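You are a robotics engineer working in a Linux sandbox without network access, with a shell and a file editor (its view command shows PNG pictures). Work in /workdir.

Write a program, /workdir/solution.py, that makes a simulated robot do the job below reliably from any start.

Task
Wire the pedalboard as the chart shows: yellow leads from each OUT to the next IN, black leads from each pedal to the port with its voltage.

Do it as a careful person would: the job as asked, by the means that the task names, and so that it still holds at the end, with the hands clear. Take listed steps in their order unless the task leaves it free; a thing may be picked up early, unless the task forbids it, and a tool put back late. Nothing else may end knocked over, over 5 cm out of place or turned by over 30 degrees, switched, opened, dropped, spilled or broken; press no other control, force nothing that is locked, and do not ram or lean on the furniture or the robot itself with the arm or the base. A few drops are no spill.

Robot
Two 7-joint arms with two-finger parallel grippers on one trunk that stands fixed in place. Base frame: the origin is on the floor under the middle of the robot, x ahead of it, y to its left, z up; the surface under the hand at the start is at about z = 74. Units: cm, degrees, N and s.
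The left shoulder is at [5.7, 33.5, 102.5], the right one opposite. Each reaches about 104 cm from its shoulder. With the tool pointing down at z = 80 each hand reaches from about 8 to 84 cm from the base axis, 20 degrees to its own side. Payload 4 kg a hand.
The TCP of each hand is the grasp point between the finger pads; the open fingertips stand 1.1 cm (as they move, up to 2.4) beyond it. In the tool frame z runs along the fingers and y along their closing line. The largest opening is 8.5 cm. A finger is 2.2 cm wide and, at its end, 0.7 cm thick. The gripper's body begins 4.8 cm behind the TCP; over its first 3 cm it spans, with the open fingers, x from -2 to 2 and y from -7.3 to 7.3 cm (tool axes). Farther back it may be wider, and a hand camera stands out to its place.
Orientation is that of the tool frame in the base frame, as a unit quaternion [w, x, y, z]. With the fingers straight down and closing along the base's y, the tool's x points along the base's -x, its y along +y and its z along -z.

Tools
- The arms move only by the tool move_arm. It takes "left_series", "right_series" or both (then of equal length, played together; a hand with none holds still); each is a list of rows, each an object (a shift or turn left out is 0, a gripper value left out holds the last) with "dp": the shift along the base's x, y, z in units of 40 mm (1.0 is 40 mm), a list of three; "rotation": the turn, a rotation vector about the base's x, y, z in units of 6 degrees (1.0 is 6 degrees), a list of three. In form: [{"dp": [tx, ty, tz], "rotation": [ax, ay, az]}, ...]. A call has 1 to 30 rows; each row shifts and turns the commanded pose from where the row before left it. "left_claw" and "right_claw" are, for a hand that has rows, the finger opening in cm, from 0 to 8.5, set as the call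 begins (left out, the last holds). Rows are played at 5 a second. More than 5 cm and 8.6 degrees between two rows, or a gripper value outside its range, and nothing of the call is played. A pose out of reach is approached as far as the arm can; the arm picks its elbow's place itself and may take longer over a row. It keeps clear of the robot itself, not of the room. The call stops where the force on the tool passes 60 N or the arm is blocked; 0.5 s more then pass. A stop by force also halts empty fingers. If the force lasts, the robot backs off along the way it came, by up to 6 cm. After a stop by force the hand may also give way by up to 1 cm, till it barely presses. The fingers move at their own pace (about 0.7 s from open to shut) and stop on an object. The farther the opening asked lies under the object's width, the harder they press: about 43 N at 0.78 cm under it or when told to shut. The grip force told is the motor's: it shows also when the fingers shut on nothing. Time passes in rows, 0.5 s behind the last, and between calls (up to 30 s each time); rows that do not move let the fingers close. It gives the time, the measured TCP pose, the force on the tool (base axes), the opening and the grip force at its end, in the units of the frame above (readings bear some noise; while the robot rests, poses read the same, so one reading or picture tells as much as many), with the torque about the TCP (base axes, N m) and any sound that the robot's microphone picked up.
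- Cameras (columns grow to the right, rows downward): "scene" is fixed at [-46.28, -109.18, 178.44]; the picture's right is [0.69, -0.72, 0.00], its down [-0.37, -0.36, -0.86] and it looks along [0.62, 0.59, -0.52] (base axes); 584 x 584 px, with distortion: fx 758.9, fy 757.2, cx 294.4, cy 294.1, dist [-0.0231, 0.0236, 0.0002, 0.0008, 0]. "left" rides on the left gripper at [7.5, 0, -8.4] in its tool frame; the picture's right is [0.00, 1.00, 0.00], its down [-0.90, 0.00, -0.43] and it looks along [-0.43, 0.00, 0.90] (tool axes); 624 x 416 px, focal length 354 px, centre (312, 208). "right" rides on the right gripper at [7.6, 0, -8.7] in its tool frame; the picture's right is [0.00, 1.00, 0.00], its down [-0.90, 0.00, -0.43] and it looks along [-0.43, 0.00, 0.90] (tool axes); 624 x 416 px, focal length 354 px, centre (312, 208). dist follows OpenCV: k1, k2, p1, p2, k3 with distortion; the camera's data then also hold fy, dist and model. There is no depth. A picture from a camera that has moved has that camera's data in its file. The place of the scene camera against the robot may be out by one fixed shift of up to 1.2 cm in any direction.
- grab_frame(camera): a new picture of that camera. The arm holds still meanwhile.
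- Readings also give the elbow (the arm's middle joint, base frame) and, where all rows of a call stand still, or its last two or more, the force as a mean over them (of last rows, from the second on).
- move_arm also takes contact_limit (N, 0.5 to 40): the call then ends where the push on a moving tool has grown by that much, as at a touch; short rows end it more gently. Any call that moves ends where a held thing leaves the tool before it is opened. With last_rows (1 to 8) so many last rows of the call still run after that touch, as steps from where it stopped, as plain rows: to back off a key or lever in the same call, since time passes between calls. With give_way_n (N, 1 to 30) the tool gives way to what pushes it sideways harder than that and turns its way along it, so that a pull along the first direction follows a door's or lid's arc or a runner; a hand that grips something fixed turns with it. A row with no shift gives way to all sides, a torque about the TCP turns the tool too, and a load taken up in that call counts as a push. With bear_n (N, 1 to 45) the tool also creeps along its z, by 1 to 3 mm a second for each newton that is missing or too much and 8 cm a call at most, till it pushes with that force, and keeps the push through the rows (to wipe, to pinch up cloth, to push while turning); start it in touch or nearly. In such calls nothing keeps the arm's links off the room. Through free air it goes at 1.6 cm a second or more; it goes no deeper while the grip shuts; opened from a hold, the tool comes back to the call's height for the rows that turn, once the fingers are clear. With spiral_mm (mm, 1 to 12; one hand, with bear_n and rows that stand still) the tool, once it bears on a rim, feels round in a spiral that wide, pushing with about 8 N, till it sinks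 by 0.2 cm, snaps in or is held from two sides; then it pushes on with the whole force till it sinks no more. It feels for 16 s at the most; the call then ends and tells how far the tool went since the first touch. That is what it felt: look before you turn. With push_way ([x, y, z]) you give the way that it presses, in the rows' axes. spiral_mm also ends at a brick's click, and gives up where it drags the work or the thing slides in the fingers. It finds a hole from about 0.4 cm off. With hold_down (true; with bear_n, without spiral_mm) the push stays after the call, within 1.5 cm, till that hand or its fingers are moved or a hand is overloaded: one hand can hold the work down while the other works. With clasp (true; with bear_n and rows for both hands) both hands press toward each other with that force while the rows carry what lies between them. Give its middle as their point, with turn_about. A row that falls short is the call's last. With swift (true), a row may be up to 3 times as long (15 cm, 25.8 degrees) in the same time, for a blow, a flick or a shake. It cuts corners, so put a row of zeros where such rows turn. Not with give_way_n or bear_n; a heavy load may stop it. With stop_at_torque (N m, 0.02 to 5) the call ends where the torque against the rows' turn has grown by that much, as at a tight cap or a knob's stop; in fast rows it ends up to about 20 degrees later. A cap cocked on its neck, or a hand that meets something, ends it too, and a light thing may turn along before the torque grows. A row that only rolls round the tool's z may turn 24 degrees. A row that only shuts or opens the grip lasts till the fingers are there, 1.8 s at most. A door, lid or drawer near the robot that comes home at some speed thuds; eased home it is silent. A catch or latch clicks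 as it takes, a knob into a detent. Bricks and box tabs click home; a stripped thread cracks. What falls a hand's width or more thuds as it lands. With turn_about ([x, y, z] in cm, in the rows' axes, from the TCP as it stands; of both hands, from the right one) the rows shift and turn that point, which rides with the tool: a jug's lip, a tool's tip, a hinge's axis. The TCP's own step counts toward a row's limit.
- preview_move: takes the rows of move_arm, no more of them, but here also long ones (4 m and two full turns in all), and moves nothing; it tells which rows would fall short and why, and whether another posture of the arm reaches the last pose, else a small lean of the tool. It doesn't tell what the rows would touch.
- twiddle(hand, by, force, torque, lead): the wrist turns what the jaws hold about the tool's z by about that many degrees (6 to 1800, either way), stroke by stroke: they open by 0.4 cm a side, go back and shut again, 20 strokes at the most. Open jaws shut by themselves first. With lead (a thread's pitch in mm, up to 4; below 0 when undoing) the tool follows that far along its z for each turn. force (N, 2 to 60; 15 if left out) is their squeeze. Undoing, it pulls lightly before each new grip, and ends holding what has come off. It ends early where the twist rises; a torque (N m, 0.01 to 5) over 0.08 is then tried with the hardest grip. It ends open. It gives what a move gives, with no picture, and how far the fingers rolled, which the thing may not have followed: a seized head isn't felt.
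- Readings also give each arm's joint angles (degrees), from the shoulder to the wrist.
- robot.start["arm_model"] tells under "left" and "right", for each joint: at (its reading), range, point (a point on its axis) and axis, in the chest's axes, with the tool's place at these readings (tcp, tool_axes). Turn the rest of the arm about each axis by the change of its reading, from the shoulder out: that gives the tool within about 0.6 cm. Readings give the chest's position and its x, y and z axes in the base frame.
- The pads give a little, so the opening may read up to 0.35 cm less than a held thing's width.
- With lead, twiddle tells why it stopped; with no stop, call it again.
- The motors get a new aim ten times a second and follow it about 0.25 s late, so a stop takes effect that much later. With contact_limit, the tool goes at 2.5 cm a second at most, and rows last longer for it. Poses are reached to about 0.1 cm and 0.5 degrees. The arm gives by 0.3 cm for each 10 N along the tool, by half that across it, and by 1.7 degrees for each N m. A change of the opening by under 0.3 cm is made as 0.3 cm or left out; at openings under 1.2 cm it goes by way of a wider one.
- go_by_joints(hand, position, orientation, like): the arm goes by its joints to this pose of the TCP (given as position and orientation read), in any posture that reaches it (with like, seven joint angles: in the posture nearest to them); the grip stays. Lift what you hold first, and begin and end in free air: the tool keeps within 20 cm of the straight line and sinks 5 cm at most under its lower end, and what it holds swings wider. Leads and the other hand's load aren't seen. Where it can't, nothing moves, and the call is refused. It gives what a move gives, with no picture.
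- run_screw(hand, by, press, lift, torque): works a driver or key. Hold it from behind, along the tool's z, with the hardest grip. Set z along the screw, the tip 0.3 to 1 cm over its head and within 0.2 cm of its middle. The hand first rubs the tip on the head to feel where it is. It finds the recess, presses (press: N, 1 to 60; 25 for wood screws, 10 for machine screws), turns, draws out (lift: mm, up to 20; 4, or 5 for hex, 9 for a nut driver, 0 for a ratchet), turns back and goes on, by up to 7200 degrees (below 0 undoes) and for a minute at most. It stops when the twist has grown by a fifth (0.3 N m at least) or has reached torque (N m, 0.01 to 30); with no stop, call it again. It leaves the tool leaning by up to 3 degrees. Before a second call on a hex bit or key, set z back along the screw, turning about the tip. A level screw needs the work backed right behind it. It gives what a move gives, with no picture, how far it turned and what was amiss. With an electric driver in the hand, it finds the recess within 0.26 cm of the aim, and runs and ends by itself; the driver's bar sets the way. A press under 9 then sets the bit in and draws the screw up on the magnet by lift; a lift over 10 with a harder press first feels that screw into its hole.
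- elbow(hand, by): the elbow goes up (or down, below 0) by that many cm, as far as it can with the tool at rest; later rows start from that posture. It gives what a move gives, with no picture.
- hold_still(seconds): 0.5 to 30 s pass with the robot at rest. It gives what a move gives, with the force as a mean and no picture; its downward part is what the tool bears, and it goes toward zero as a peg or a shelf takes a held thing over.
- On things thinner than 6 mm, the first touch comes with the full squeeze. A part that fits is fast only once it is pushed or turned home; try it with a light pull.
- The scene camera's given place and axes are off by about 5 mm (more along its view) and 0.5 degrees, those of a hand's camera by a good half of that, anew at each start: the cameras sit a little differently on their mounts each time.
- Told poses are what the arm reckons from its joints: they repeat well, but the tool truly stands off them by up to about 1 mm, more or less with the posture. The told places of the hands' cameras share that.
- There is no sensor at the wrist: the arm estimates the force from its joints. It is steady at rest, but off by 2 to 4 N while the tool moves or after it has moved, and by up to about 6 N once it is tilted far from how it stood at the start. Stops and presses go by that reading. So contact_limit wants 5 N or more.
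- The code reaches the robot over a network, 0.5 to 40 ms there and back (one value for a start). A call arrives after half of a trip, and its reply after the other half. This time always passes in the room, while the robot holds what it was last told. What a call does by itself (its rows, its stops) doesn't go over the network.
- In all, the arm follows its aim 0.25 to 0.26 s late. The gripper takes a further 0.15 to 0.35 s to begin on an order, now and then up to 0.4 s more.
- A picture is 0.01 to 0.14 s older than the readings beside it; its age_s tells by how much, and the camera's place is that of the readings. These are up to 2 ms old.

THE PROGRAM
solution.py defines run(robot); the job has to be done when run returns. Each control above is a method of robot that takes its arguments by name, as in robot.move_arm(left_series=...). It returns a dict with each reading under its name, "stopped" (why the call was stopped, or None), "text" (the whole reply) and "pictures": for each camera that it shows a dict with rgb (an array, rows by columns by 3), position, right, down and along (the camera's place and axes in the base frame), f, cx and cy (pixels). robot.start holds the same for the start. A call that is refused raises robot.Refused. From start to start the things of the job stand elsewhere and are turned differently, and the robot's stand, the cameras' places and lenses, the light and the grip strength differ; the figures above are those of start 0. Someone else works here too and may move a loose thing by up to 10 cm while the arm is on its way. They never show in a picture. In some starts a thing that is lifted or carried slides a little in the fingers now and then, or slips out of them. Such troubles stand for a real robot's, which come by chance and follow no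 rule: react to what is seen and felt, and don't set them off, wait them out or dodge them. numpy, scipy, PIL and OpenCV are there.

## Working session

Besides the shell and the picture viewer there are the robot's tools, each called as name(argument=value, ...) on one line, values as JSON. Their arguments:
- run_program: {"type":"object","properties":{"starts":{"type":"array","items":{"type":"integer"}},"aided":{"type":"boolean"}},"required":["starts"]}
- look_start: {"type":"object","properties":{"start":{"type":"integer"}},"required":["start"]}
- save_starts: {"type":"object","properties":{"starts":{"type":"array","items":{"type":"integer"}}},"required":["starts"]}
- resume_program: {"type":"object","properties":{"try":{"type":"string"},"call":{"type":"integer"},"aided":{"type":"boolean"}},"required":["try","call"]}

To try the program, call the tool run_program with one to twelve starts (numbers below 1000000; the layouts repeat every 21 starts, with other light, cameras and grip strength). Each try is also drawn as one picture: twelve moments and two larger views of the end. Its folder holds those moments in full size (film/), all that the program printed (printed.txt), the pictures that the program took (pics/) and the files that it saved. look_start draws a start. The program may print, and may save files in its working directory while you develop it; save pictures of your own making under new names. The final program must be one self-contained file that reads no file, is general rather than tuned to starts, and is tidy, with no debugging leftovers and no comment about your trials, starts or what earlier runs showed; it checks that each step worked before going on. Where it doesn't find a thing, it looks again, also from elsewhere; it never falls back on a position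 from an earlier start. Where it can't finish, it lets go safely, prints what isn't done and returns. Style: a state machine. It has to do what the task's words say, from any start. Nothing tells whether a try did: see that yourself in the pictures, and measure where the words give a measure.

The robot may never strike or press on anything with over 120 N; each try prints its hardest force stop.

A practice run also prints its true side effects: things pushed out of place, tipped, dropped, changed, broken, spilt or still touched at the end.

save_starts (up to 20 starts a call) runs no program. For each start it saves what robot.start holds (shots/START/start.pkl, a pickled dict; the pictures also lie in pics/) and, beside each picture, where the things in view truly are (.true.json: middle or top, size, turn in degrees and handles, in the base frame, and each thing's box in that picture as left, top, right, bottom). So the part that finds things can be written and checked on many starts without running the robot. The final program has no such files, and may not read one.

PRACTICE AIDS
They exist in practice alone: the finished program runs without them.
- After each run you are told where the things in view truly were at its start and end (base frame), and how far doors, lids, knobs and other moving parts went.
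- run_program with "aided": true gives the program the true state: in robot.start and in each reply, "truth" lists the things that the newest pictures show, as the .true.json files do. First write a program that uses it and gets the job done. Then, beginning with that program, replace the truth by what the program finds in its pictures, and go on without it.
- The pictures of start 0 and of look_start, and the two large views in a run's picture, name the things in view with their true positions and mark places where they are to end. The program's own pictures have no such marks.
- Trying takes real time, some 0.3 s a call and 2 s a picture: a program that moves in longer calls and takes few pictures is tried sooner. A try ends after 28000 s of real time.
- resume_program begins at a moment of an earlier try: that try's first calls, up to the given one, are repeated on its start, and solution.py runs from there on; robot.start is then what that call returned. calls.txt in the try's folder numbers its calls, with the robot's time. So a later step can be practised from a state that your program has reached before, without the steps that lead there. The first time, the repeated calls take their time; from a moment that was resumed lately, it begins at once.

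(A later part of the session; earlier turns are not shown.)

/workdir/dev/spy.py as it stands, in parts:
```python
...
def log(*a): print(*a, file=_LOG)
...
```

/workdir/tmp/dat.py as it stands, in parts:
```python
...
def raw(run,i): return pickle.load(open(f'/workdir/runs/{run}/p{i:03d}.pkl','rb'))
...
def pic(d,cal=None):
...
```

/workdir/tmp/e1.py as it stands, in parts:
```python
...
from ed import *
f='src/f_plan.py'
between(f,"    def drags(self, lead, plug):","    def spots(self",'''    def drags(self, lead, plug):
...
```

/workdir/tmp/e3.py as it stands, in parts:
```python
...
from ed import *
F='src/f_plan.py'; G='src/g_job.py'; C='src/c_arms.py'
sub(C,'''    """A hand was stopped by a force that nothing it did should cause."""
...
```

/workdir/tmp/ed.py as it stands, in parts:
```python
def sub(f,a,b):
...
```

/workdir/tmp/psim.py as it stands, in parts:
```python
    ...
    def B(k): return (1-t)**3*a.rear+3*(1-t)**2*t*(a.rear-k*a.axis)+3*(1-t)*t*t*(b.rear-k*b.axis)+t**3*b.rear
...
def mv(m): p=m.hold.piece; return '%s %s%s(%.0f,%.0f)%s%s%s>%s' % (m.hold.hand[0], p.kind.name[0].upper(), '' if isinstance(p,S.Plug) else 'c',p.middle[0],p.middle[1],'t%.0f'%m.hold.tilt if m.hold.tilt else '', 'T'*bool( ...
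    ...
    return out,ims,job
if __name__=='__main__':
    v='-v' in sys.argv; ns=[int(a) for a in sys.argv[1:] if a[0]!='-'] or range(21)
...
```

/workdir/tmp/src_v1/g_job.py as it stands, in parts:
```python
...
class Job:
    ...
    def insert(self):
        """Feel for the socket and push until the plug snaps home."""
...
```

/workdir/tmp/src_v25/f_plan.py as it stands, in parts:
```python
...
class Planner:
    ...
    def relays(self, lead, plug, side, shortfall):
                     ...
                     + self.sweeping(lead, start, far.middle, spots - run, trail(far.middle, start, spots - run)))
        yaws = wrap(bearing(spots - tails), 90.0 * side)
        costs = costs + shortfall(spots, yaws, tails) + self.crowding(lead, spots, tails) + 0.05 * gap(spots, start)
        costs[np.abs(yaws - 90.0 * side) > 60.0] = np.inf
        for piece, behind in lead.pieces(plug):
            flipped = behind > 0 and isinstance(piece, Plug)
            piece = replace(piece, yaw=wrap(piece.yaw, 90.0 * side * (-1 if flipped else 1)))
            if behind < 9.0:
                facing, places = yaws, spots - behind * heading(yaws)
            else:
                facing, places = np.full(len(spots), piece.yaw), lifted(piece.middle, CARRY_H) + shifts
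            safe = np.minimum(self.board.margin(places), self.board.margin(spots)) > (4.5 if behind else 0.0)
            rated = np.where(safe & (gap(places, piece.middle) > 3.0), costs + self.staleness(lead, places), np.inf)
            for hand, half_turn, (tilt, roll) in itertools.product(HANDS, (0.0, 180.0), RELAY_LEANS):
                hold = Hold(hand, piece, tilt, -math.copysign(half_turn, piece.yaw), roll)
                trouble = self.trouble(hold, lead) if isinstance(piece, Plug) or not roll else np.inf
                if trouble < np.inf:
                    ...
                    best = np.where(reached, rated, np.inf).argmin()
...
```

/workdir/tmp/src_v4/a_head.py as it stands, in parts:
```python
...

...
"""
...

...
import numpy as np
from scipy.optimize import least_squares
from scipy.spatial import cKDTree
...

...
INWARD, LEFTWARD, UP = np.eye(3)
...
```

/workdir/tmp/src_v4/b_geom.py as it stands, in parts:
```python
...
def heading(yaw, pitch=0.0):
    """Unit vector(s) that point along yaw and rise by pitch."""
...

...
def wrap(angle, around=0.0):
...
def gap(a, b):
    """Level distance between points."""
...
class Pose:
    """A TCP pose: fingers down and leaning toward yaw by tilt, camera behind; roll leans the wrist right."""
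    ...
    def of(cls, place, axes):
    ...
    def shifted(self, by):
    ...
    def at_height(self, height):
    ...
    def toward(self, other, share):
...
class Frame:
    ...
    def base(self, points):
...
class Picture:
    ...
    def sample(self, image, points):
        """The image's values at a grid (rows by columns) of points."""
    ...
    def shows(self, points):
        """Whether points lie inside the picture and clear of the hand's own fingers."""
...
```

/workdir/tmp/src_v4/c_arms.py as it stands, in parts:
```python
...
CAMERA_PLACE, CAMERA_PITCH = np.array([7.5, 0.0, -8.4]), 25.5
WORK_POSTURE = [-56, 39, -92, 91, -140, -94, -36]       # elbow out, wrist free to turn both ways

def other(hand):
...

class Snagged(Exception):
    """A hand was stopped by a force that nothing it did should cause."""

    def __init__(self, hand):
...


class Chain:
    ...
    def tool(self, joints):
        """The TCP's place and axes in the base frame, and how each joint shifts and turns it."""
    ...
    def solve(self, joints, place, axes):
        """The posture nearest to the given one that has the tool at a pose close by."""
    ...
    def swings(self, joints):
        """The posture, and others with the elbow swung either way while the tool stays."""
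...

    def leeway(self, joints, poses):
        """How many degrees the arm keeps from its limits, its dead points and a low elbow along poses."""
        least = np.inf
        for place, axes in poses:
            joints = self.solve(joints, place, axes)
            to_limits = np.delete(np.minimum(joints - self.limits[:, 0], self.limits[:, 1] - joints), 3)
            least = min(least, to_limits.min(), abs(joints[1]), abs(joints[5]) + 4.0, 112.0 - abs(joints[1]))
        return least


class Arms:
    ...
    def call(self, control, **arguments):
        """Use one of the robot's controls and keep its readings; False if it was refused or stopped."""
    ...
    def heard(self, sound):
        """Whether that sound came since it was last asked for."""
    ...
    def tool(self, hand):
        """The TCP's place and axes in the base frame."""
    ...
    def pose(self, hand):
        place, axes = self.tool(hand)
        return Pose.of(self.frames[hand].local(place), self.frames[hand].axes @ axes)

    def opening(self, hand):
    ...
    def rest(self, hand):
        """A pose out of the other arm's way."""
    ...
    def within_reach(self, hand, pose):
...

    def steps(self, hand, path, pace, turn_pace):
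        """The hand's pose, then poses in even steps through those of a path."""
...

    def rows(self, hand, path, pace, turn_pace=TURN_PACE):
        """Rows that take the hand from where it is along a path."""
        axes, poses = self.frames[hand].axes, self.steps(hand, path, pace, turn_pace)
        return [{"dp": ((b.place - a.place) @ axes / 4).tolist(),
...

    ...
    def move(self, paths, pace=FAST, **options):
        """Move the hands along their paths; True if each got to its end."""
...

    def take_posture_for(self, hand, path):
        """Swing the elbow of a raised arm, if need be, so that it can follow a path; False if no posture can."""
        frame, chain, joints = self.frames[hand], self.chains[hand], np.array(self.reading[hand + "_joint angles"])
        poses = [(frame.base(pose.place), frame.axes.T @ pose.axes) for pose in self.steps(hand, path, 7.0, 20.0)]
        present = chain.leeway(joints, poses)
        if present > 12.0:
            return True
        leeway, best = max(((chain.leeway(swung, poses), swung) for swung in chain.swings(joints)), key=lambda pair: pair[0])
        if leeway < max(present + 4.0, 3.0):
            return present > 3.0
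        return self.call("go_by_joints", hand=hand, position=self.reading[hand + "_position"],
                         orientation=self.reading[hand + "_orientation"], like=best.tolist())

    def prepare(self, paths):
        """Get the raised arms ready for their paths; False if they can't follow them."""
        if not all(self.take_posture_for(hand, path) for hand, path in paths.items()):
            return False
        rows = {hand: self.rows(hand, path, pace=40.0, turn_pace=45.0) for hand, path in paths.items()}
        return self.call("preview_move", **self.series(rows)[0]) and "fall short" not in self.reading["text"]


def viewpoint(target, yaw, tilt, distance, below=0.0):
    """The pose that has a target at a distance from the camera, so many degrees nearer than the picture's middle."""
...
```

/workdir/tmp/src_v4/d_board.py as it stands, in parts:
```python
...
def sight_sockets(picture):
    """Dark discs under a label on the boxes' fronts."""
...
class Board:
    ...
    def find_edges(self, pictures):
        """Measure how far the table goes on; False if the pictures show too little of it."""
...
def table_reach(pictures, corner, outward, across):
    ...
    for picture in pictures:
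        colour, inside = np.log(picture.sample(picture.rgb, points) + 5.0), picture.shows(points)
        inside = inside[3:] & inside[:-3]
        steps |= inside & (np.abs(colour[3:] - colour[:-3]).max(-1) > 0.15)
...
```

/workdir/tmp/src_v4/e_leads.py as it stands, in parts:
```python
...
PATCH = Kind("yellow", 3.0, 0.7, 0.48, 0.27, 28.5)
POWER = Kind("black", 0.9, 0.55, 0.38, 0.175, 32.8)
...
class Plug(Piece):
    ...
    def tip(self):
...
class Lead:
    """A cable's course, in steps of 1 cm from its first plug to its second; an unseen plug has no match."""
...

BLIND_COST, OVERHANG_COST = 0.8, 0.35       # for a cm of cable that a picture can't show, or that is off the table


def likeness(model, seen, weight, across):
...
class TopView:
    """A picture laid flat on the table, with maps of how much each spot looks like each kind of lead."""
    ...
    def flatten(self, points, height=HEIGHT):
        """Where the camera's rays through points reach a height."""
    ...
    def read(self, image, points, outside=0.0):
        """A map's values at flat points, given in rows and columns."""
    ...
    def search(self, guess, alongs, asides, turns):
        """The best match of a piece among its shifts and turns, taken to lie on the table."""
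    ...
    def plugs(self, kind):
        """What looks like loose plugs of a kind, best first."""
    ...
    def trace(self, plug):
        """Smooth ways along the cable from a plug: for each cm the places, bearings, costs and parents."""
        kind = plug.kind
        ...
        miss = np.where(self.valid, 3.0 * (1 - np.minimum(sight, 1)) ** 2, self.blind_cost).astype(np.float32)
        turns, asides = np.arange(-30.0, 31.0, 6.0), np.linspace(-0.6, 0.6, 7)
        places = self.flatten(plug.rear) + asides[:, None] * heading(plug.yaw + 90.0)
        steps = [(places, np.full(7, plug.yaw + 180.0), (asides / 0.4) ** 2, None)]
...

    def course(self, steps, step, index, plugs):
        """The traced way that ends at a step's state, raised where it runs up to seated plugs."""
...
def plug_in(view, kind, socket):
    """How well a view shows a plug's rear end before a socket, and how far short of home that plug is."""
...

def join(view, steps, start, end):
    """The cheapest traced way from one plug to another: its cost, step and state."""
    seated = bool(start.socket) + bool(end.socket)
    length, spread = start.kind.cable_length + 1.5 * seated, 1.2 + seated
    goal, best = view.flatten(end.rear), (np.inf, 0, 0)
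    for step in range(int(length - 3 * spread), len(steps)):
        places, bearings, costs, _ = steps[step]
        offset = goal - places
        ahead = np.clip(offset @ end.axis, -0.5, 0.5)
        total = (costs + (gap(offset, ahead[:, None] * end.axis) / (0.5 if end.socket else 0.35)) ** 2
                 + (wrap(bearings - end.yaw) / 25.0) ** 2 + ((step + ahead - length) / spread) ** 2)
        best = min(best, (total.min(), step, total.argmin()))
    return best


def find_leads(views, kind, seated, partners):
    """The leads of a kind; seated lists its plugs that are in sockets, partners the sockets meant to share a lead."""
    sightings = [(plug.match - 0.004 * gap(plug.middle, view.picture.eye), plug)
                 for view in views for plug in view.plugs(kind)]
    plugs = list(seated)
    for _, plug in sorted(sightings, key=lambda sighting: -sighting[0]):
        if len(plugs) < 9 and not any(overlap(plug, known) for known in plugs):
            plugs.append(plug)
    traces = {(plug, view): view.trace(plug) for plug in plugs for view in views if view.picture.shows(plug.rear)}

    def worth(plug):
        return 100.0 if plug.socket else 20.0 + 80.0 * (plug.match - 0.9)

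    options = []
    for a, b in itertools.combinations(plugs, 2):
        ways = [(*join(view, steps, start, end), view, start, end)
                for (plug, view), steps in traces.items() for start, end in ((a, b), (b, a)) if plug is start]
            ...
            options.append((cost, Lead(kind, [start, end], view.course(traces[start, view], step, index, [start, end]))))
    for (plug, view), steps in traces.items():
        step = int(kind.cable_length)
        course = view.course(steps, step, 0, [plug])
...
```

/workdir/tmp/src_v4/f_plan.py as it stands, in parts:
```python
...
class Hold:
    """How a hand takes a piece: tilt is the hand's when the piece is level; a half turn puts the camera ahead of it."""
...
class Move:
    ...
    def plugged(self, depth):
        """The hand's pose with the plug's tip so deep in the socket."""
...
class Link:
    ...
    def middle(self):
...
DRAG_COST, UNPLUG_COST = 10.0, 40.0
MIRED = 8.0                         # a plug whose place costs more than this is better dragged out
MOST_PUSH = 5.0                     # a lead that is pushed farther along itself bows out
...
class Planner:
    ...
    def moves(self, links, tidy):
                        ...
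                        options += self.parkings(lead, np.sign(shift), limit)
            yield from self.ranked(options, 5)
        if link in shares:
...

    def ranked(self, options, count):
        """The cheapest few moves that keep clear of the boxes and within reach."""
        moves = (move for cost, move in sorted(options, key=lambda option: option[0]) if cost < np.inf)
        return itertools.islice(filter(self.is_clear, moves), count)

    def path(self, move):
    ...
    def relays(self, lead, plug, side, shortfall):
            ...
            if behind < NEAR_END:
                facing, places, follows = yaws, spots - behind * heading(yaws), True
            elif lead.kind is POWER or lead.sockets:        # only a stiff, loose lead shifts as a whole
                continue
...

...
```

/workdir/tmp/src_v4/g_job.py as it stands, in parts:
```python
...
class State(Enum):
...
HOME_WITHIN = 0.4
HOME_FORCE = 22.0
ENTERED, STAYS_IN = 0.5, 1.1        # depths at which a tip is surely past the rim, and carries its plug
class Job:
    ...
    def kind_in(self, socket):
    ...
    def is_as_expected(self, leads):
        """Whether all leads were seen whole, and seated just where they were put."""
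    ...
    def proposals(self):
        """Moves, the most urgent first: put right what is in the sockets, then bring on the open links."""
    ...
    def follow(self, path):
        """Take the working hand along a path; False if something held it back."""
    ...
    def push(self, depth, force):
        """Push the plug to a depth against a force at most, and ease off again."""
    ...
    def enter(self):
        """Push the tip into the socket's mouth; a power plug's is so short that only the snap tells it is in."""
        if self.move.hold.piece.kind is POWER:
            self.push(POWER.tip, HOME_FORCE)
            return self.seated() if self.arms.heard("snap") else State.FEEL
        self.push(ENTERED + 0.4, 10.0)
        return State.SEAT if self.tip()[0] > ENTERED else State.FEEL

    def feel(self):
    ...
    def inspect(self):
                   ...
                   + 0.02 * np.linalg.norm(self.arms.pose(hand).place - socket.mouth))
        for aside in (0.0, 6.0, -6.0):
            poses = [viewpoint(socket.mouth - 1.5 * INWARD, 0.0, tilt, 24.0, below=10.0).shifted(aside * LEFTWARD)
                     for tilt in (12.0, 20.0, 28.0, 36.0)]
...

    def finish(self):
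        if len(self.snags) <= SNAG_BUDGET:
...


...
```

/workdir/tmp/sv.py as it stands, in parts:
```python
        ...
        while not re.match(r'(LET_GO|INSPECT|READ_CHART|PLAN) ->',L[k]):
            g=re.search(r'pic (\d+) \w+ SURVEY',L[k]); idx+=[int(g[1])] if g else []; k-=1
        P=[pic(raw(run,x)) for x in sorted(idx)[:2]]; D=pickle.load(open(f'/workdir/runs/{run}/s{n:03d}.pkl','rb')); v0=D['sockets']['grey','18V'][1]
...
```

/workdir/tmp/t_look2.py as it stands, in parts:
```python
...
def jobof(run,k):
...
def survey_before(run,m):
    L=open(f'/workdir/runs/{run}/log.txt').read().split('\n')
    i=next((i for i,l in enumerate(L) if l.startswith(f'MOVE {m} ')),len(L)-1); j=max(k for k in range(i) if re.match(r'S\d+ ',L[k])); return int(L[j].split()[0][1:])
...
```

View /workdir/tmp/v.png

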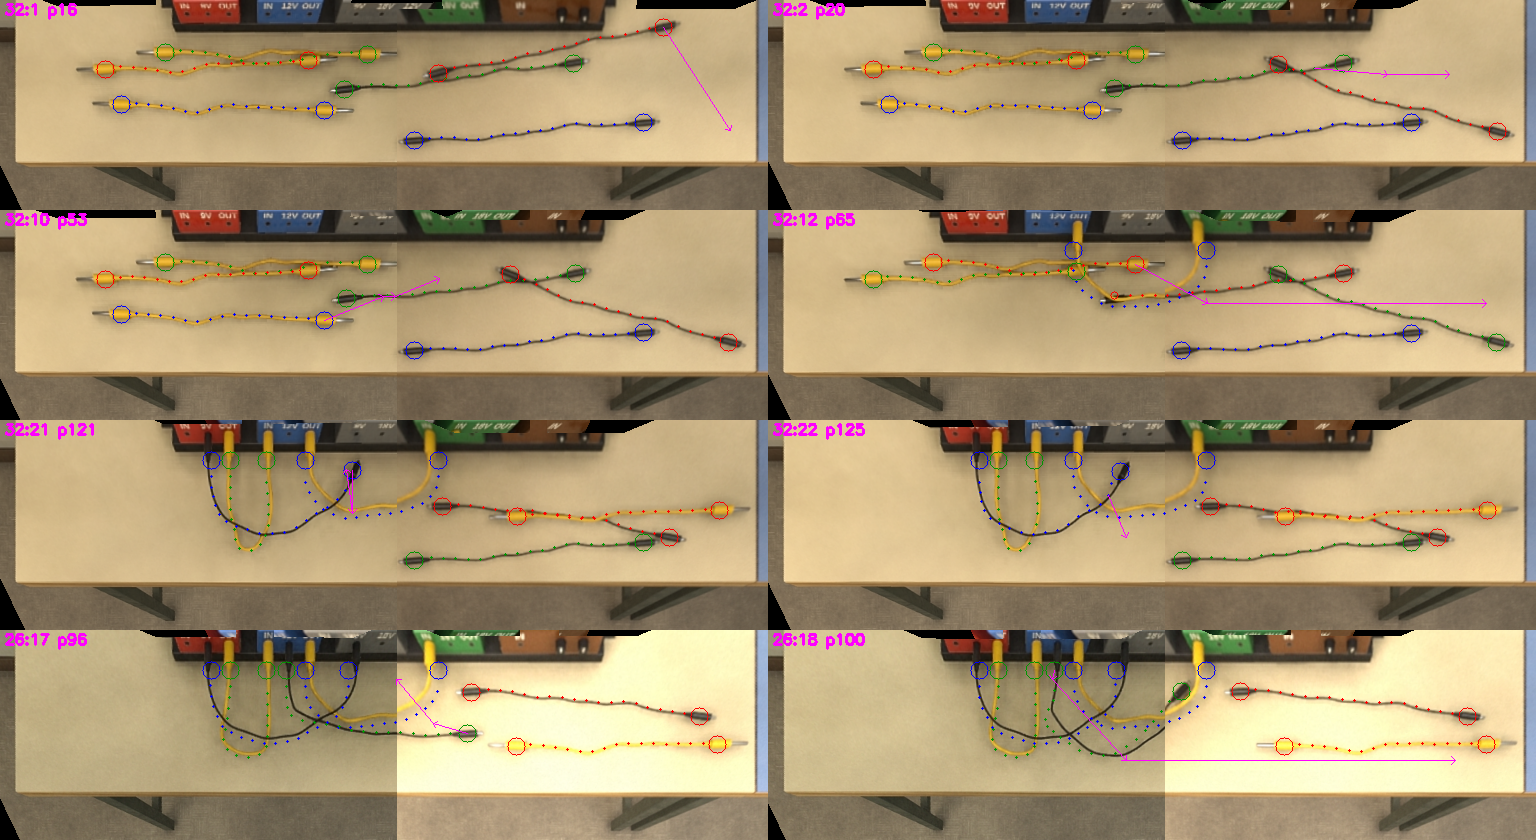

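```bash
cd /workdir; cat > tmp/t_gr.py <<'E'
import sys,re,glob; sys.path.insert(0,'/workdir/tmp')
from dat import *
import collections
for run in sorted(sum([glob.glob('/workdir/runs/'+a+'*') for a in sys.argv[1:]],[])):
    out=collections.defaultdict(list)
    for t in open(run+'/log.txt').read().split('MOVE ')[1:]:
        h=t.split('\n')[0]; g=re.search(r'seen (Plug|Piece)\((\S+) (\S+) (\S+) y(\S+) p(\S+)',t)
        m=re.search(r"move ([lr])\[ ?(\S+) +(\S+) +(\S+?) *\] \[ ?(\S+) (\S+) (\S+)\][^\n]*'contact_limit': 6.0\}(.*)",t)
        if not g or not m or 'STOP' not in m[8]: continue
        kind=S.PATCH if 'yellow' in h else S.POWER; piece=getattr(S,g[1])(kind,np.array([float(x) for x in g.groups()[1:4]]),float(g[5]),float(g[6]))
        ti,tu,ro=map(float,re.search(r'tilt(\S+) turn(\S+) roll(\S+)',h).groups()); H=S.Hold('left',piece,ti,tu,ro)
        out[m[1]].append((ti,'%s%s%.0f%s:%.2f%s'%('c'*(g[1]=='Piece'),'t',ti,'R'*bool(ro),float(m[4])-H.pose.place[2],'!'*('GRASP -> LET_GO' in t))))
    for k,v in sorted(out.items()): print(run[-2:],k,' '.join(x for _,x in sorted(v)))
E
python3 tmp/t_gr.py 019_
```

```text
24 l t0:0.16 t6:0.15 t12:0.12 t12:0.13 t12:0.21
24 r t0:-0.02 t0R:-0.06 t12:-0.02 t12:-0.02 t12:-0.02 t12:0.01 t20:-0.06 t20:0.01 t20:0.03
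26 l t12:0.07 t12:0.10
26 r t-24:-0.01 ct0:-0.02 ct0:0.00 ct0:0.00 t0:-0.02 t0:-0.02 t0:-0.04 t0:-0.05 t0R:-0.08 t0R:-0.09 t12:-0.02 t12:-0.03 t12:-0.03 t12:-0.04 t12:-0.04 t12:-0.04 t20:-0.02 t20:-0.03 t20:-0.04 t28:-0.02
28 l ct0:0.01 t12:-0.02 t12:-0.03 t12:-0.04 t12:-0.06
28 r t0:0.03 t0:0.03 t0:0.04 t0R:-0.02 t0R:-0.07 t6:0.02 t12:0.03 t12:0.03 t12:0.03 t12:0.03 t20:0.02 t20:0.03 t20:0.03 t20:0.04
29 l t0:-0.13 t12:-0.14 t12:-0.15
29 r ct0:0.12 t0:0.03 t0:0.05 t0R:0.03 t12:0.01 t12:0.03 t12:0.04 t12:0.05 t12:0.07 t12:0.09 t20:0.05 t20:0.07 t28:0.09
32 l ct0:0.09 t12:0.06 t12:0.07 t12:0.08 t12:0.08 t12:0.09 t20:0.09 t20:0.09 t20:0.09 t24:0.08
32 r ct-44:0.30! ct-44:0.31! ct-44:0.34! ct-34:0.32! ct-34:0.34! ct-34:0.35! ct-34:0.35! t0:0.04 t0R:-0.03 t12:0.02 t12:0.06 t20:0.01 t20:0.02 t20:0.03
34 l ct-44:-0.05 ct0:0.00 t0:-0.05 t12:-0.04 t12:0.13 t12:0.19
34 r t-34:0.05 t0:0.06 ct12:0.78! t12:0.03 t12:0.03
35 l t0:-0.03 t12:-0.03 t12:-0.04 t28:-0.04
35 r ct-34:0.02 t0:-0.01 t0:-0.02 t0:0.02 t12:-0.02 t12:-0.03 t12:-0.03 t20:-0.02 t20:-0.02 t28:-0.01 t28:0.00
38 l t12:-0.06 t12:-0.08 t12:-0.10
38 r ct0:0.04 t0:0.02 t0:0.02 t0:0.03 t0:0.04 t0R:-0.05 t12:0.01 t12:0.01 t12:0.02 t12:0.02 t12:0.03 t20:0.02 t20:0.02 t20:0.03
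39 l t0:0.03 t0:0.04 t12:0.00 t12:0.02 t12:0.04 t12:0.05
39 r ct0:0.06 ct0:0.07 t0:0.05 t0:0.05 t0:0.05 t0:0.06 t12:0.03 t12:0.03 t12:0.04 t12:0.04 t12:0.05 t20:0.04 t20:0.05 t20:0.05 t28:0.01
42 l t12:-0.01 t12:0.00 t12:0.00 t12:0.01 t12:0.03 t12:0.05 t28:0.00
42 r t-34:0.05 t-24:0.06 ct0:0.05 ct0:0.06 ct0:0.09 t0:0.04 t0:0.05 t0:0.06 t0:0.07 t0R:-0.05 t0R:0.02 t0R:0.04 t12:0.04 t12:0.04 t12:0.05 t20:0.04 t20:0.05
48 l t-44:-0.03 t-34:-0.03 ct-24:0.02 ct-12:0.03 ct0:0.03 t0:-0.01 t0:-0.02 t0:0.00 t12:-0.01 t12:-0.01 t12:-0.02 t12:0.00 t12:0.00 t12:0.01 ct24:0.01 ct24:0.01 t28:-0.01 t28:-0.01
51 l t0:0.06 t12:0.04 t12:0.04 t12:0.04 t12:0.05 t12:0.05 t12:0.06 t12:0.08 t20:0.05
51 r ct-24:0.06 t-12:0.02 t0:0.05 t0:0.05 t0:0.05 t0R:-0.03 t12:0.05 t20:0.03 t20:0.03 t20:0.04
```

```bash
cd /workdir; cat > tmp/e2.py <<'E'
import sys; sys.path.insert(0,'/workdir/tmp')
from ed import *
# --- arms
f='src/c_arms.py'
sub(f,'''    def leeway(self, joints, poses):
        """How many degrees the arm keeps from its limits, its dead points and a low elbow along poses."""
        least = np.inf
        for place, axes in poses:
            joints = self.solve(joints, place, axes)
            to_limits = np.delete(np.minimum(joints - self.limits[:, 0], self.limits[:, 1] - joints), 3)
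            least = min(least, to_limits.min(), abs(joints[1]), abs(joints[5]) + 4.0, 112.0 - abs(joints[1]))
        return least
''','''    def follow(self, joints, poses):
        """The postures along poses."""
        return np.array([joints := self.solve(joints, place, axes) for place, axes in poses])

    def leeway(self, joints, poses):
        """How many degrees the arm keeps from its limits, its dead points and a low elbow along poses."""
        postures = self.follow(joints, poses)
        to_limits = np.delete(np.minimum(postures - self.limits[:, 0], self.limits[:, 1] - postures), 3, axis=1)
        shoulder, wrist = np.abs(postures[:, [1, 5]].T)
        return min(to_limits.min(), shoulder.min(), wrist.min() + 4.0, 112.0 - shoulder.max())
''')
between(f,"    def steps(self, hand, path, pace, turn_pace):","    def rows(","")
sub(f,"axes, poses = self.frames[hand].axes, self.steps(hand, path, pace, turn_pace)","axes, poses = self.frames[hand].axes, in_steps([self.pose(hand), *path], pace, turn_pace)")
sub(f,'''class Snagged(Exception):''','''def in_steps(path, pace, turn_pace):
    """Poses in even steps through those of a path."""
    poses = path[:1]
    for now, goal in zip(path, path[1:]):
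        count = math.ceil(max(np.linalg.norm(goal.place - now.place) / pace,
                              np.linalg.norm(goal.angles - now.angles) / turn_pace, 1e-3))
        poses += [now.toward(goal, (step + 1) / count) for step in range(count)]
    return poses


class Snagged(Exception):''')
sub(f,'''        place, axes = self.tool(hand)
        return Pose.of(self.frames[hand].local(place), self.frames[hand].axes @ axes)
''','''        return self.local(hand, *self.tool(hand))

    def local(self, hand, place, axes):
        """The pose for a place and axes in the base frame."""
        return Pose.of(self.frames[hand].local(place), self.frames[hand].axes @ axes)

    def based(self, hand, *path):
        """Places and axes in the base frame, in coarse steps along a path."""
        frame = self.frames[hand]
        return [(frame.base(pose.place), frame.axes.T @ pose.axes) for pose in in_steps(list(path), 7.0, 20.0)]
''')
between(f,"    def take_posture_for(self, hand, path):","    def prepare(",'''    def take_posture_for(self, hand, path):
        """Change a raised arm's posture, if need be, where it is or over a path's start; False if none follows the path."""
        chain, here, joints = self.chains[hand], self.pose(hand), np.array(self.reading[hand + "_joint angles"])
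        present = chain.leeway(joints, self.based(hand, here, *path))
        if present > 12.0:
            return True
        above, work = path[0].at_height(SWING_H), np.array(WORK_POSTURE, float)
        there = chain.follow(work, self.based(hand, self.local(hand, *chain.tool(work)[:2]), above))[-1]
        for start, posture in ((here, joints), (above, there)):
            poses = self.based(hand, start, *path)
            leeway, best = max(((chain.leeway(swung, poses), swung) for swung in chain.swings(posture)), key=lambda pair: pair[0])
            x, y, z, w = Rotation.from_matrix(poses[0][1]).as_quat().tolist()
            if leeway > max(present + 4.0, 3.0) and self.call("go_by_joints", hand=hand, position=poses[0][0].tolist(),
                                                              orientation=[w, x, y, z], like=best.tolist()):
                return True
            if present > 3.0:
                return True
        return False

''')
sub(f,"WORK_POSTURE = [","SWING_H = 36.0                      # an arm changes its posture with the TCP this high\nWORK_POSTURE = [")
# --- board
f='src/d_board.py'
sub(f,'''        colour, inside = np.log(picture.sample(picture.rgb, points) + 5.0), picture.shows(points)
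''','''        bare = median_filter(picture.sample(picture.rgb, points), size=(21, 1, 1))         # without the leads
        colour, inside = np.log(bare + 5.0), picture.shows(points)
''')
sub('src/a_head.py',"from scipy.optimize","from scipy.ndimage import median_filter\nfrom scipy.optimize")
# --- leads
f='src/e_leads.py'
between(f,"def join(view, steps, start, end):","def find_leads",'''def join(view, steps, start, end):
    """The cheapest traced way from one plug to another: its cost, and the lead."""
    seated = bool(start.socket) + bool(end.socket)
    length, spread = start.kind.cable_length + 1.5 * seated, 1.2 + seated
    goal, best = view.flatten(end.rear), (np.inf, 0, 0)
    for step in range(int(length - 3 * spread), len(steps)):
        places, bearings, costs, _ = steps[step]
        offset = goal - places
        ahead = np.clip(offset @ end.axis, -0.5, 0.5)
        total = (costs + (gap(offset, ahead[:, None] * end.axis) / (0.5 if end.socket else 0.35)) ** 2
                 + (wrap(bearings - end.yaw) / 25.0) ** 2 + ((step + ahead - length) / spread) ** 2)
        best = min(best, (total.min(), step, total.argmin()))
    return best[0], Lead(start.kind, [start, end], view.course(steps, *best[1:], [start, end]))


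def bridge(plugs, views, traces):
    """The cheapest way to join two plugs' traces across a kink that neither can follow: its cost, and the lead."""
    (first, first_cost), (second, second_cost) = (
        (np.array([places[0] for places, *_ in steps]), np.array([costs[0] for _, _, costs, _ in steps])) for steps in traces)
    missing = plugs[0].kind.cable_length - np.add.outer(np.arange(len(first)), np.arange(len(second)))
    leap = gap(first[:, None], second)
    total = np.where((missing > leap - 1.0) & (leap < 6.0), first_cost[:, None] + second_cost + KINK_COST + np.abs(missing), np.inf)
    a, b = (view.course(steps, step, 0, [plug])
            for plug, view, steps, step in zip(plugs, views, traces, np.unravel_index(total.argmin(), total.shape)))
    between = np.linspace(a[-1], b[-1], int(gap(a[-1], b[-1])) + 2)[1:-1]
    return total.min(), Lead(plugs[0].kind, list(plugs), np.vstack([a, between, b[::-1]]))


''')
between(f,"        ways = [(*join(view","    for (plug, view), steps in traces.items():\n        step =",'''        ways = [join(view, traces[start, view], start, end)
                for view in views for start, end in ((a, b), (b, a)) if (start, view) in traces]
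        nearest = [min((view for view in views if (plug, view) in traces), default=None,
                       key=lambda view: gap(view.picture.eye, plug.middle)) for plug in (a, b)]
        if None not in nearest:
            ways.append(bridge((a, b), nearest, [traces[pair] for pair in zip((a, b), nearest)]))
        if ways:
            cost, lead = min(ways, key=lambda way: way[0])
            options.append((cost - worth(a) - worth(b) - 12.0 * ({a.socket, b.socket} in partners), lead))
''')
sub(f,"np.linspace(-0.6, 0.6, 7)\n        places = self.flatten(plug.rear)","np.array([0.0, 0.2, -0.2, 0.4, -0.4, 0.6, -0.6])\n        places = self.flatten(plug.rear)")
sub(f,'''"""Smooth ways along the cable from a plug: for each cm the places, bearings, costs and parents."""''','''"""Smooth ways along the cable from a plug: for each cm the places, bearings, costs and parents, best first."""''')
sub(f,"or that is off the table\n","or that is off the table\nKINK_COST = 8.0\n")
# --- plan
f='src/f_plan.py'
sub(f,"yield from self.ranked(options, 5)","yield from self.ranked(options, 5, limit=TIDY_LIMIT)")
sub(f,"def ranked(self, options, count):","def ranked(self, options, count, limit=np.inf):")
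sub(f,"if cost < np.inf)\n        return itertools","if cost < limit)\n        return itertools")
sub(f,"MIRED = 8.0 ","TIDY_LIMIT = 75.0                   # no more is spent on getting a lead out of the way\nMIRED = 8.0 ")
sub(f,'''                facing, places, follows = yaws, spots - behind * heading(yaws), True
''','''                facing, places = yaws, spots - behind * heading(yaws)
                follows = not behind or lead.kind is PATCH or (places - piece.middle) @ piece.axis < 0.6 * MOST_PUSH
''')
# --- job
f='src/g_job.py'
sub(f,'''        if self.move.hold.piece.kind is POWER:
            self.push(POWER.tip, HOME_FORCE)
            return self.seated() if self.arms.heard("snap") else State.FEEL
        self.push(ENTERED + 0.4, 10.0)
        return State.SEAT if self.tip()[0] > ENTERED else State.FEEL
''','''        if self.move.hold.piece.kind is PATCH:
            self.push(ENTERED + 0.4, 10.0)
            return State.SEAT if self.tip()[0] > ENTERED else State.FEEL
        self.push(POWER.tip, HOME_FORCE)
        if self.arms.heard("snap"):
            return self.seated()
        return State.FEEL if sum(move.socket == self.move.socket for move in self.setbacks) > 2 else State.WITHDRAW
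''')
between(f,"        for aside in (0.0, 6.0, -6.0):\n            poses = [viewpoint(socket.mouth","    def finish(",'''        snapped, shorts, hole = self.plugged.pop(socket, None) == 0.0, [], False
        for aside in (0.0, 6.0, -6.0):
            poses = [viewpoint(socket.mouth - 1.5 * INWARD, 0.0, tilt, 24.0, below=10.0).shifted(aside * LEFTWARD)
                     for tilt in (12.0, 20.0, 28.0, 36.0)]
            pose = next((pose for pose in poses if self.arms.within_reach(hand, pose)), poses[-1])
            self.arms.move({hand: [pose], other(hand): [self.arms.rest(other(hand))]})
            picture = self.arms.picture(hand)
            hole |= any(abs(sighting.v - socket.v) < 0.4 for sighting in sight_sockets(picture))
            match, short = plug_in(TopView(picture, self.board, socket.mouth - 4.0 * INWARD, (7.0, 9.0), cell=0.06),
                                   self.kind_in(socket), socket)
            shorts += [short] * bool(match > 0.85)
            if len(shorts) == (0 if hole else 1 if snapped else 2) or len(shorts) == 2:
                break
        if len(shorts) > hole:          # two views tell a plug that is part way in from one that lies under the socket
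            short = float(np.mean(shorts))
            self.plugged[socket] = 0.0 if snapped and short < HOME_WITHIN else max(short, 0.2)
        elif snapped and not hole:
            self.plugged[socket] = 0.0
        return State.INSPECT if self.doubtful else State.SURVEY

''')
E
python3 tmp/e2.py; sed -n 1,200p src/b_geom.py
```

```text
# ---------------------------------------------------------------- geometry

def heading(yaw, pitch=0.0):
    """Unit vector(s) that point along yaw and rise by pitch."""
    yaw, pitch = np.broadcast_arrays(np.radians(yaw), np.radians(pitch))
    return np.stack([np.cos(yaw) * np.cos(pitch), np.sin(yaw) * np.cos(pitch), np.sin(pitch)], -1)


def bearing(vector):
    return np.degrees(np.arctan2(vector[..., 1], vector[..., 0]))


def wrap(angle, around=0.0):
    return around + (angle - around + 180.0) % 360.0 - 180.0


def unit(vector):
    return vector / np.maximum(np.linalg.norm(vector, axis=-1, keepdims=True), 1e-9)


def gap(a, b):
    """Level distance between points."""
    return np.linalg.norm((np.asarray(a) - np.asarray(b))[..., :2], axis=-1)


def lifted(points, height):
    """The points at another height."""
    return points + (height - points[..., 2:]) * UP


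def grid(corner, down, across, rows, columns):
    """Points in rows and columns on a plane."""
    return corner + np.arange(rows)[:, None, None] * down + np.arange(columns)[None, :, None] * across


def peak_offset(before, peak, after):
    """Where a parabola through three samples peaks, from the middle one."""
    return 0.5 * (before - after) / min(before - 2 * peak + after, -1e-9)


FINGERS_DOWN = np.diag([-1.0, 1.0, -1.0])


@dataclass(frozen=True)
class Pose:
    """A TCP pose: fingers down and leaning toward yaw by tilt, camera behind; roll leans the wrist right."""
    place: np.ndarray
    yaw: float = 0.0
    tilt: float = 0.0
    roll: float = 0.0

    @classmethod
    def of(cls, place, axes):
        yaw, roll, pitch = Rotation.from_matrix(axes @ FINGERS_DOWN).as_euler("ZXY", degrees=True)
        return cls(np.array(place, float), yaw, -pitch, roll)

    @cached_property
    def axes(self):
        return Rotation.from_euler("ZXY", [self.yaw, self.roll, -self.tilt], degrees=True).as_matrix() @ FINGERS_DOWN

    @property
    def angles(self):
        return np.array([self.yaw, self.tilt, self.roll])

    def shifted(self, by):
        return replace(self, place=self.place + by)

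    def at_height(self, height):
        return replace(self, place=lifted(self.place, height))

    def toward(self, other, share):
        return Pose(self.place + share * (other.place - self.place),
                    *(self.angles + share * (other.angles - self.angles)))


@dataclass
class Frame:
    """Where the board's frame stands in the base frame, as one arm reckons it."""
    origin: np.ndarray
    yaw: float

    @property
    def axes(self):
        return np.array([heading(self.yaw), heading(self.yaw + 90.0), UP])

    def base(self, points):
        return self.origin + np.asarray(points, float) @ self.axes

    def local(self, points):
        return (np.asarray(points, float) - self.origin) @ self.axes.T


# ---------------------------------------------------------------- pictures

OPEN_FINGERTIPS = np.array([[0.81, -4.26, 1.26], [0.81, 4.26, 1.26]])     # their inner corners, in the tool frame


class Picture:
    """A picture of a hand camera, with the camera's place in the board's frame."""

    def __init__(self, hand, data, opening, tool, frame, mount):
        self.hand, self.opening, self.tool = hand, opening, tool
        self.rgb = np.asarray(data["rgb"], np.float32)
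        self.told_eye = np.array(data["position"], float)
        self.told_axes = np.array([data["right"], data["down"], data["along"]], float)
        self.focal = float(data["f"])
        self.centre = np.array([data["cx"], data["cy"]]) - 0.5
        self.locate(frame, mount)

    def locate(self, frame, mount):
        """Place the camera; mount is its correction (shift, turn) in its own axes."""
        self.eye = frame.local(self.told_eye + mount[:3] @ self.told_axes)
        self.axes = Rotation.from_rotvec(mount[3:], degrees=True).as_matrix() @ self.told_axes @ frame.axes.T
        self.fingertips = frame.local(self.tool[0] + OPEN_FINGERTIPS @ self.tool[1].T)

    def project(self, points):
        seen = (points - self.eye) @ self.axes.T
        return seen[..., :2] / np.maximum(seen[..., 2:], 1e-3) * self.focal + self.centre

    def ground(self, pixels, height):
        """Where the rays of pixels reach a height."""
        rays = (pixels - self.centre) / self.focal @ self.axes[:2] + self.axes[2]
        return self.eye + rays * (height - self.eye[2]) / np.minimum(rays[..., 2:], -1e-3)

    def sample(self, image, points):
        """The image's values at a grid (rows by columns) of points."""
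        pixels = np.clip(self.project(points), -9, 9999).astype(np.float32)
        return cv2.remap(image, pixels, None, cv2.INTER_LINEAR, borderMode=cv2.BORDER_REPLICATE)

    def shows(self, points):
        """Whether points lie inside the picture and clear of the hand's own fingers."""
        pixels = self.project(points)
        column, row = pixels[..., 0], pixels[..., 1]
        inside = (column > 2) & (row > 2) & (column < self.rgb.shape[1] - 3) & (row < self.rgb.shape[0] - 3)
        aside = np.abs(column - self.centre[0])
        fingertip = 14.5 * self.opening
        return inside & ((row < 238 + 0.35 * np.maximum(aside - fingertip - 60, 0)) | (aside < 0.8 * fingertip - 8))


def sight_fingertips(pictures):
    """The pixels of the open fingertips' inner corners, which stay dark in all of a hand's pictures; or None."""
    def dark_length(strip):
        strip = strip.mean(1)
        return ((strip[-2:].mean() - strip) / (strip[-2:].mean() - strip[:2].mean())).sum() - 0.5

    brightest, corner, pixels = np.max([picture.rgb.max(-1) for picture in pictures], axis=0), np.ones((24, 24), np.float32), []
    corner[8:, :16] = 0.0
    for columns in (np.arange(140, 250), np.arange(483, 373, -1)):
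        part = np.minimum(brightest[220:320, columns], np.median(brightest[220:320, columns]))
        _, match, _, (left, top) = cv2.minMaxLoc(cv2.matchTemplate(part, corner, cv2.TM_CCOEFF_NORMED))
        if match < 0.75:
            return None
        part = part[top:top + 24, left:left + 24]
        pixels.append([np.interp(left + 11 + dark_length(part[13:24, 11:23].T), range(len(columns)), columns),
                       220 + top + 12 - dark_length(part[12:2:-1, 3:11])])
    return np.array(pixels)


def colour_masks(rgb):
    """Where a picture has the colour of each box on the board."""
    total = rgb.sum(-1) + 1.0
    red, green, blue = np.moveaxis(rgb, -1, 0) / total
    lit = total > 90
    return {"red": lit & (red > 0.57) & (green < 0.25),
            "blue": lit & (blue > 0.42) & (red < 0.23),
            "green": lit & (green > 0.44) & (red < 0.33),
            "brown": lit & (red > 0.46) & (green > 0.25) & (green < 0.34) & (total < 380)}
```

```bash
cd /workdir; cat > tmp/e3.py <<'E'
import sys; sys.path.insert(0,'/workdir/tmp')
from ed import *
sub('src/g_job.py',"if len(shorts) == (0 if hole else 1 if snapped else 2) or len(shorts) == 2:","if len(shorts) > (hole or not snapped) or (hole and not shorts and match < 0.6):")
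E
python3 tmp/e3.py; python3 dev/build.py dev/spy.py
cat > tmp/t_post.py <<'E'
import sys; sys.path.insert(0,'/workdir/tmp')
from t_look2 import *
from psim import mv
import time
run=sys.argv[1]
for m in map(int,sys.argv[2:]):
    k=survey_before(run,m); job=jobof(run,k); d=raw(run,job.D['n']-1); a=job.arms; a.reading.update(d['reading'])
    a.call=lambda c,**kw:(print('   ',c,np.round(kw['position']),np.round(kw['like'])),True)[1]
    for mvv in list(S.itertools.islice(job.proposals(),0,3,2)):
        t=time.time(); print(m,mv(mvv),a.take_posture_for(mvv.hold.hand,job.planner.path(mvv)),round(time.time()-t,2))
E
python3 tmp/t_post.py 019_start48 1 4 5 7 9 10 11 17 20
cat > tmp/t_tr.py <<'E'
"""replays all surveys of runs and reports where the traced leads differ from the logged ones"""
import sys,re; sys.path.insert(0,'/workdir/tmp')
from t_look2 import *
def surveys(run):
    L=open(f'/workdir/runs/{run}/log.txt').read().split('\n'); idx=[]
    for l in L:
        g=re.search(r'pic (\d+) \w+ SURVEY',l)
        if g: idx.append(int(g[1]))
        g=re.match(r'S(\d+) .*ok=(\w+)',l)
        if g: yield int(g[1]),idx,g[2]=='True'; idx=[]
def sig(leads): return sorted(sorted(tuple(np.round(p.middle[:2]/2)*2) if p.match else (99,99) for p in l.plugs) for l in leads)
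def replay(run,k,idx):
    job=jobof(run,k); B=job.board; views=[]; old=job.planner.leads
    for j in range(0,len(idx),2):
        views+=[S.TopView(p,B,(B.front/2+4,p.eye[1]),(5-B.front/2,47.)) for p in (pic(raw(run,i)) for i in idx[j:j+2])]
        seated=[job.plug_in(s) for s in job.plugged]
        leads=[l for kind in S.KINDS for l in S.find_leads(views,kind,[p for p in seated if p.kind is kind],[l.sockets for l in job.links])]
        if job.is_as_expected(leads): break
    return job,old,leads,j//2+1
def same(a,b):
    d=lambda p,q: S.gap(p.middle,q.middle)<1.0 and bool(p.match)==bool(q.match) or (not p.match and not q.match)
    return len(a)==len(b) and all(any(d(x.plugs[0],y.plugs[i]) and d(x.plugs[1],y.plugs[1-i]) for y in b for i in (0,1)) for x in a)
if __name__=='__main__':
  for run in sys.argv[1:]:
    n=0
    for k,idx,ok in surveys(run):
        job,old,leads,rounds=replay(run,k,idx); n+=1
        if not same(old,leads) or not job.is_as_expected(leads):
            f=lambda ls:' '.join('%s[%s]'%(l.kind.name[0],' '.join('%.0f,%.0f%s'%(*p.middle[:2],'' if p.match else '?') for p in l.plugs)) for l in ls)
            print(run[9:],'S',k,'p',idx[0],'was',ok,'now',job.is_as_expected(leads),'rounds',rounds,'|',f([l for l in old if not any(same([l],[m]) for m in leads)]),'=>',f([l for l in leads if not any(same([l],[m]) for m in old) or not all(p.match for p in l.plugs)]),flush=True)
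    print(run,n)
E
cat > tmp/t_edge.py <<'E'
import sys,re; sys.path.insert(0,'/workdir/tmp')
from t_tr import *
for run in sorted(glob.glob('/workdir/runs/01[89]_*')):
    run=run.split('/')[-1]; k,idx,ok=next(surveys(run)); job=jobof(run,0); B=job.board; old=np.array([B.front,B.left-B.middle,B.right-B.middle])
    r=B.find_edges([pic(raw(run,i)) for i in idx[:2]]); print(run,old.round(1),np.round([B.front,B.left-B.middle,B.right-B.middle],1),r)
E
python3 tmp/t_edge.py
```

```text
    go_by_joints [ 24.  40. 115.] [ -99.   39. -145.  104. -149. -108.  -87.]
1 l B(-7,-44)t-44T>(-13,-47) True 0.11
1 l Bc(-6,-40)t24>(-12,-40) True 0.01
4 l Y(-11,9)t12>greIN True 0.01
4 l Y(-11,9)t12>greIN True 0.01
    go_by_joints [ 18.  47. 115.] [-149.   35. -148.  105. -156. -100.  -43.]
5 l Y(-15,47)>(-9,60) True 0.09
    go_by_joints [ 18.  47. 115.] [-149.   35. -148.  105. -156. -100.  -43.]
5 l Y(-15,47)t-12>(-9,60) True 0.08
7 l Y(-15,28)t12>bluIN True 0.01
7 l Y(-15,28)t6>bluIN True 0.01
    go_by_joints [ 43.  27. 110.] [  -8.   19.  -35.   79. -164.  -97. -155.]
9 l B(-14,4)t12>red9V True 0.22
    go_by_joints [ 43.  27. 110.] [  -8.   19.  -35.   79. -164.  -97. -155.]
9 l B(-14,4)t12>red9V True 0.22
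    go_by_joints [ 43.  22. 110.] [  11.   19.  -14.   75. -171.  -97. -158.]
10 l B(-18,1)t12>red9V True 0.25
    go_by_joints [ 43.  22. 110.] [  11.   19.  -14.   75. -171.  -97. -158.]
10 l B(-18,1)t12>red9V True 0.24
11 l Bc(-14,-7)t24>(-13,-11) False 0.16
11 l Bc(-14,-7)t12>(-13,-11) False 0.15
    go_by_joints [ 59.  22. 110.] [  14.   41.   -6.   38. -168. -111. -140.]
17 l B(-6,-11)t12>red9V True 0.25
    go_by_joints [ 59.  22. 110.] [  14.   41.   -6.   38. -168. -111. -140.]
17 l B(-6,-11)t12>red9V True 0.26
    go_by_joints [ 33.  32. 115.] [ -80.   25. -124.   96. -151.  -98.  -87.]
20 l B(-14,1)t12>gre9V True 0.11
20 l B(-14,1)t20>gre9V True 0.01
018_start21 [-21.   57.8 -62. ] [-21.   57.8 -62. ] True
018_start22 [-20.8  57.4 -62. ] [-20.8  57.4 -62. ] True
018_start23 [-20.8  57.4 -62. ] [-20.8  57.4 -62. ] True
018_start25 [-20.8  57.6 -61.8] [-20.8  57.6 -61.8] True
018_start27 [-20.8  57.4 -62.2] [-20.8  57.4 -62.2] True
018_start30 [-20.8  58.  -62. ] [-20.8  58.  -62. ] True
018_start31 [-20.8  57.8 -62.2] [-20.8  57.8 -62.2] True
018_start33 [-20.8  57.6 -62. ] [-21.   57.6 -62. ] True
018_start36 [-20.8  58.  -62. ] [-20.8  58.  -62. ] True
018_start37 [-20.8  57.4 -62. ] [-20.8  57.4 -62. ] True
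018_start40 [-20.8  57.6 -61.8] [-20.8  57.6 -62. ] True
018_start41 [-20.8  57.6 -61.8] [-20.8  57.6 -61.8] True
019_start24 [-21.   57.8 -62. ] [-21.   57.8 -62. ] True
019_start26 [-20.8  57.8 -61.8] [-20.8  57.8 -61.8] True
019_start28 [-20.8  57.4 -62. ] [-20.8  57.4 -62. ] True
019_start29 [-21.   57.4 -62.2] [-21.   57.4 -62.2] True
019_start32 [-20.8  57.8 -62. ] [-20.8  57.8 -62. ] True
019_start34 [-16.6  57.  -62.2] [-21.   57.  -62.2] True
019_start35 [-20.8  57.8 -62. ] [-20.8  57.8 -62. ] True
019_start38 [-20.6  57.8 -62.2] [-20.8  58.  -62.2] True
019_start39 [-21.   57.6 -62.2] [-21.   57.6 -62.2] True
019_start42 [-20.8  57.4 -62. ] [-20.8  57.4 -62. ] True
019_start48 [-20.8  57.8 -62. ] [-20.8  57.8 -62. ] True
019_start51 [-20.8  57.6 -62.2] [-20.8  57.6 -62.2] True
```

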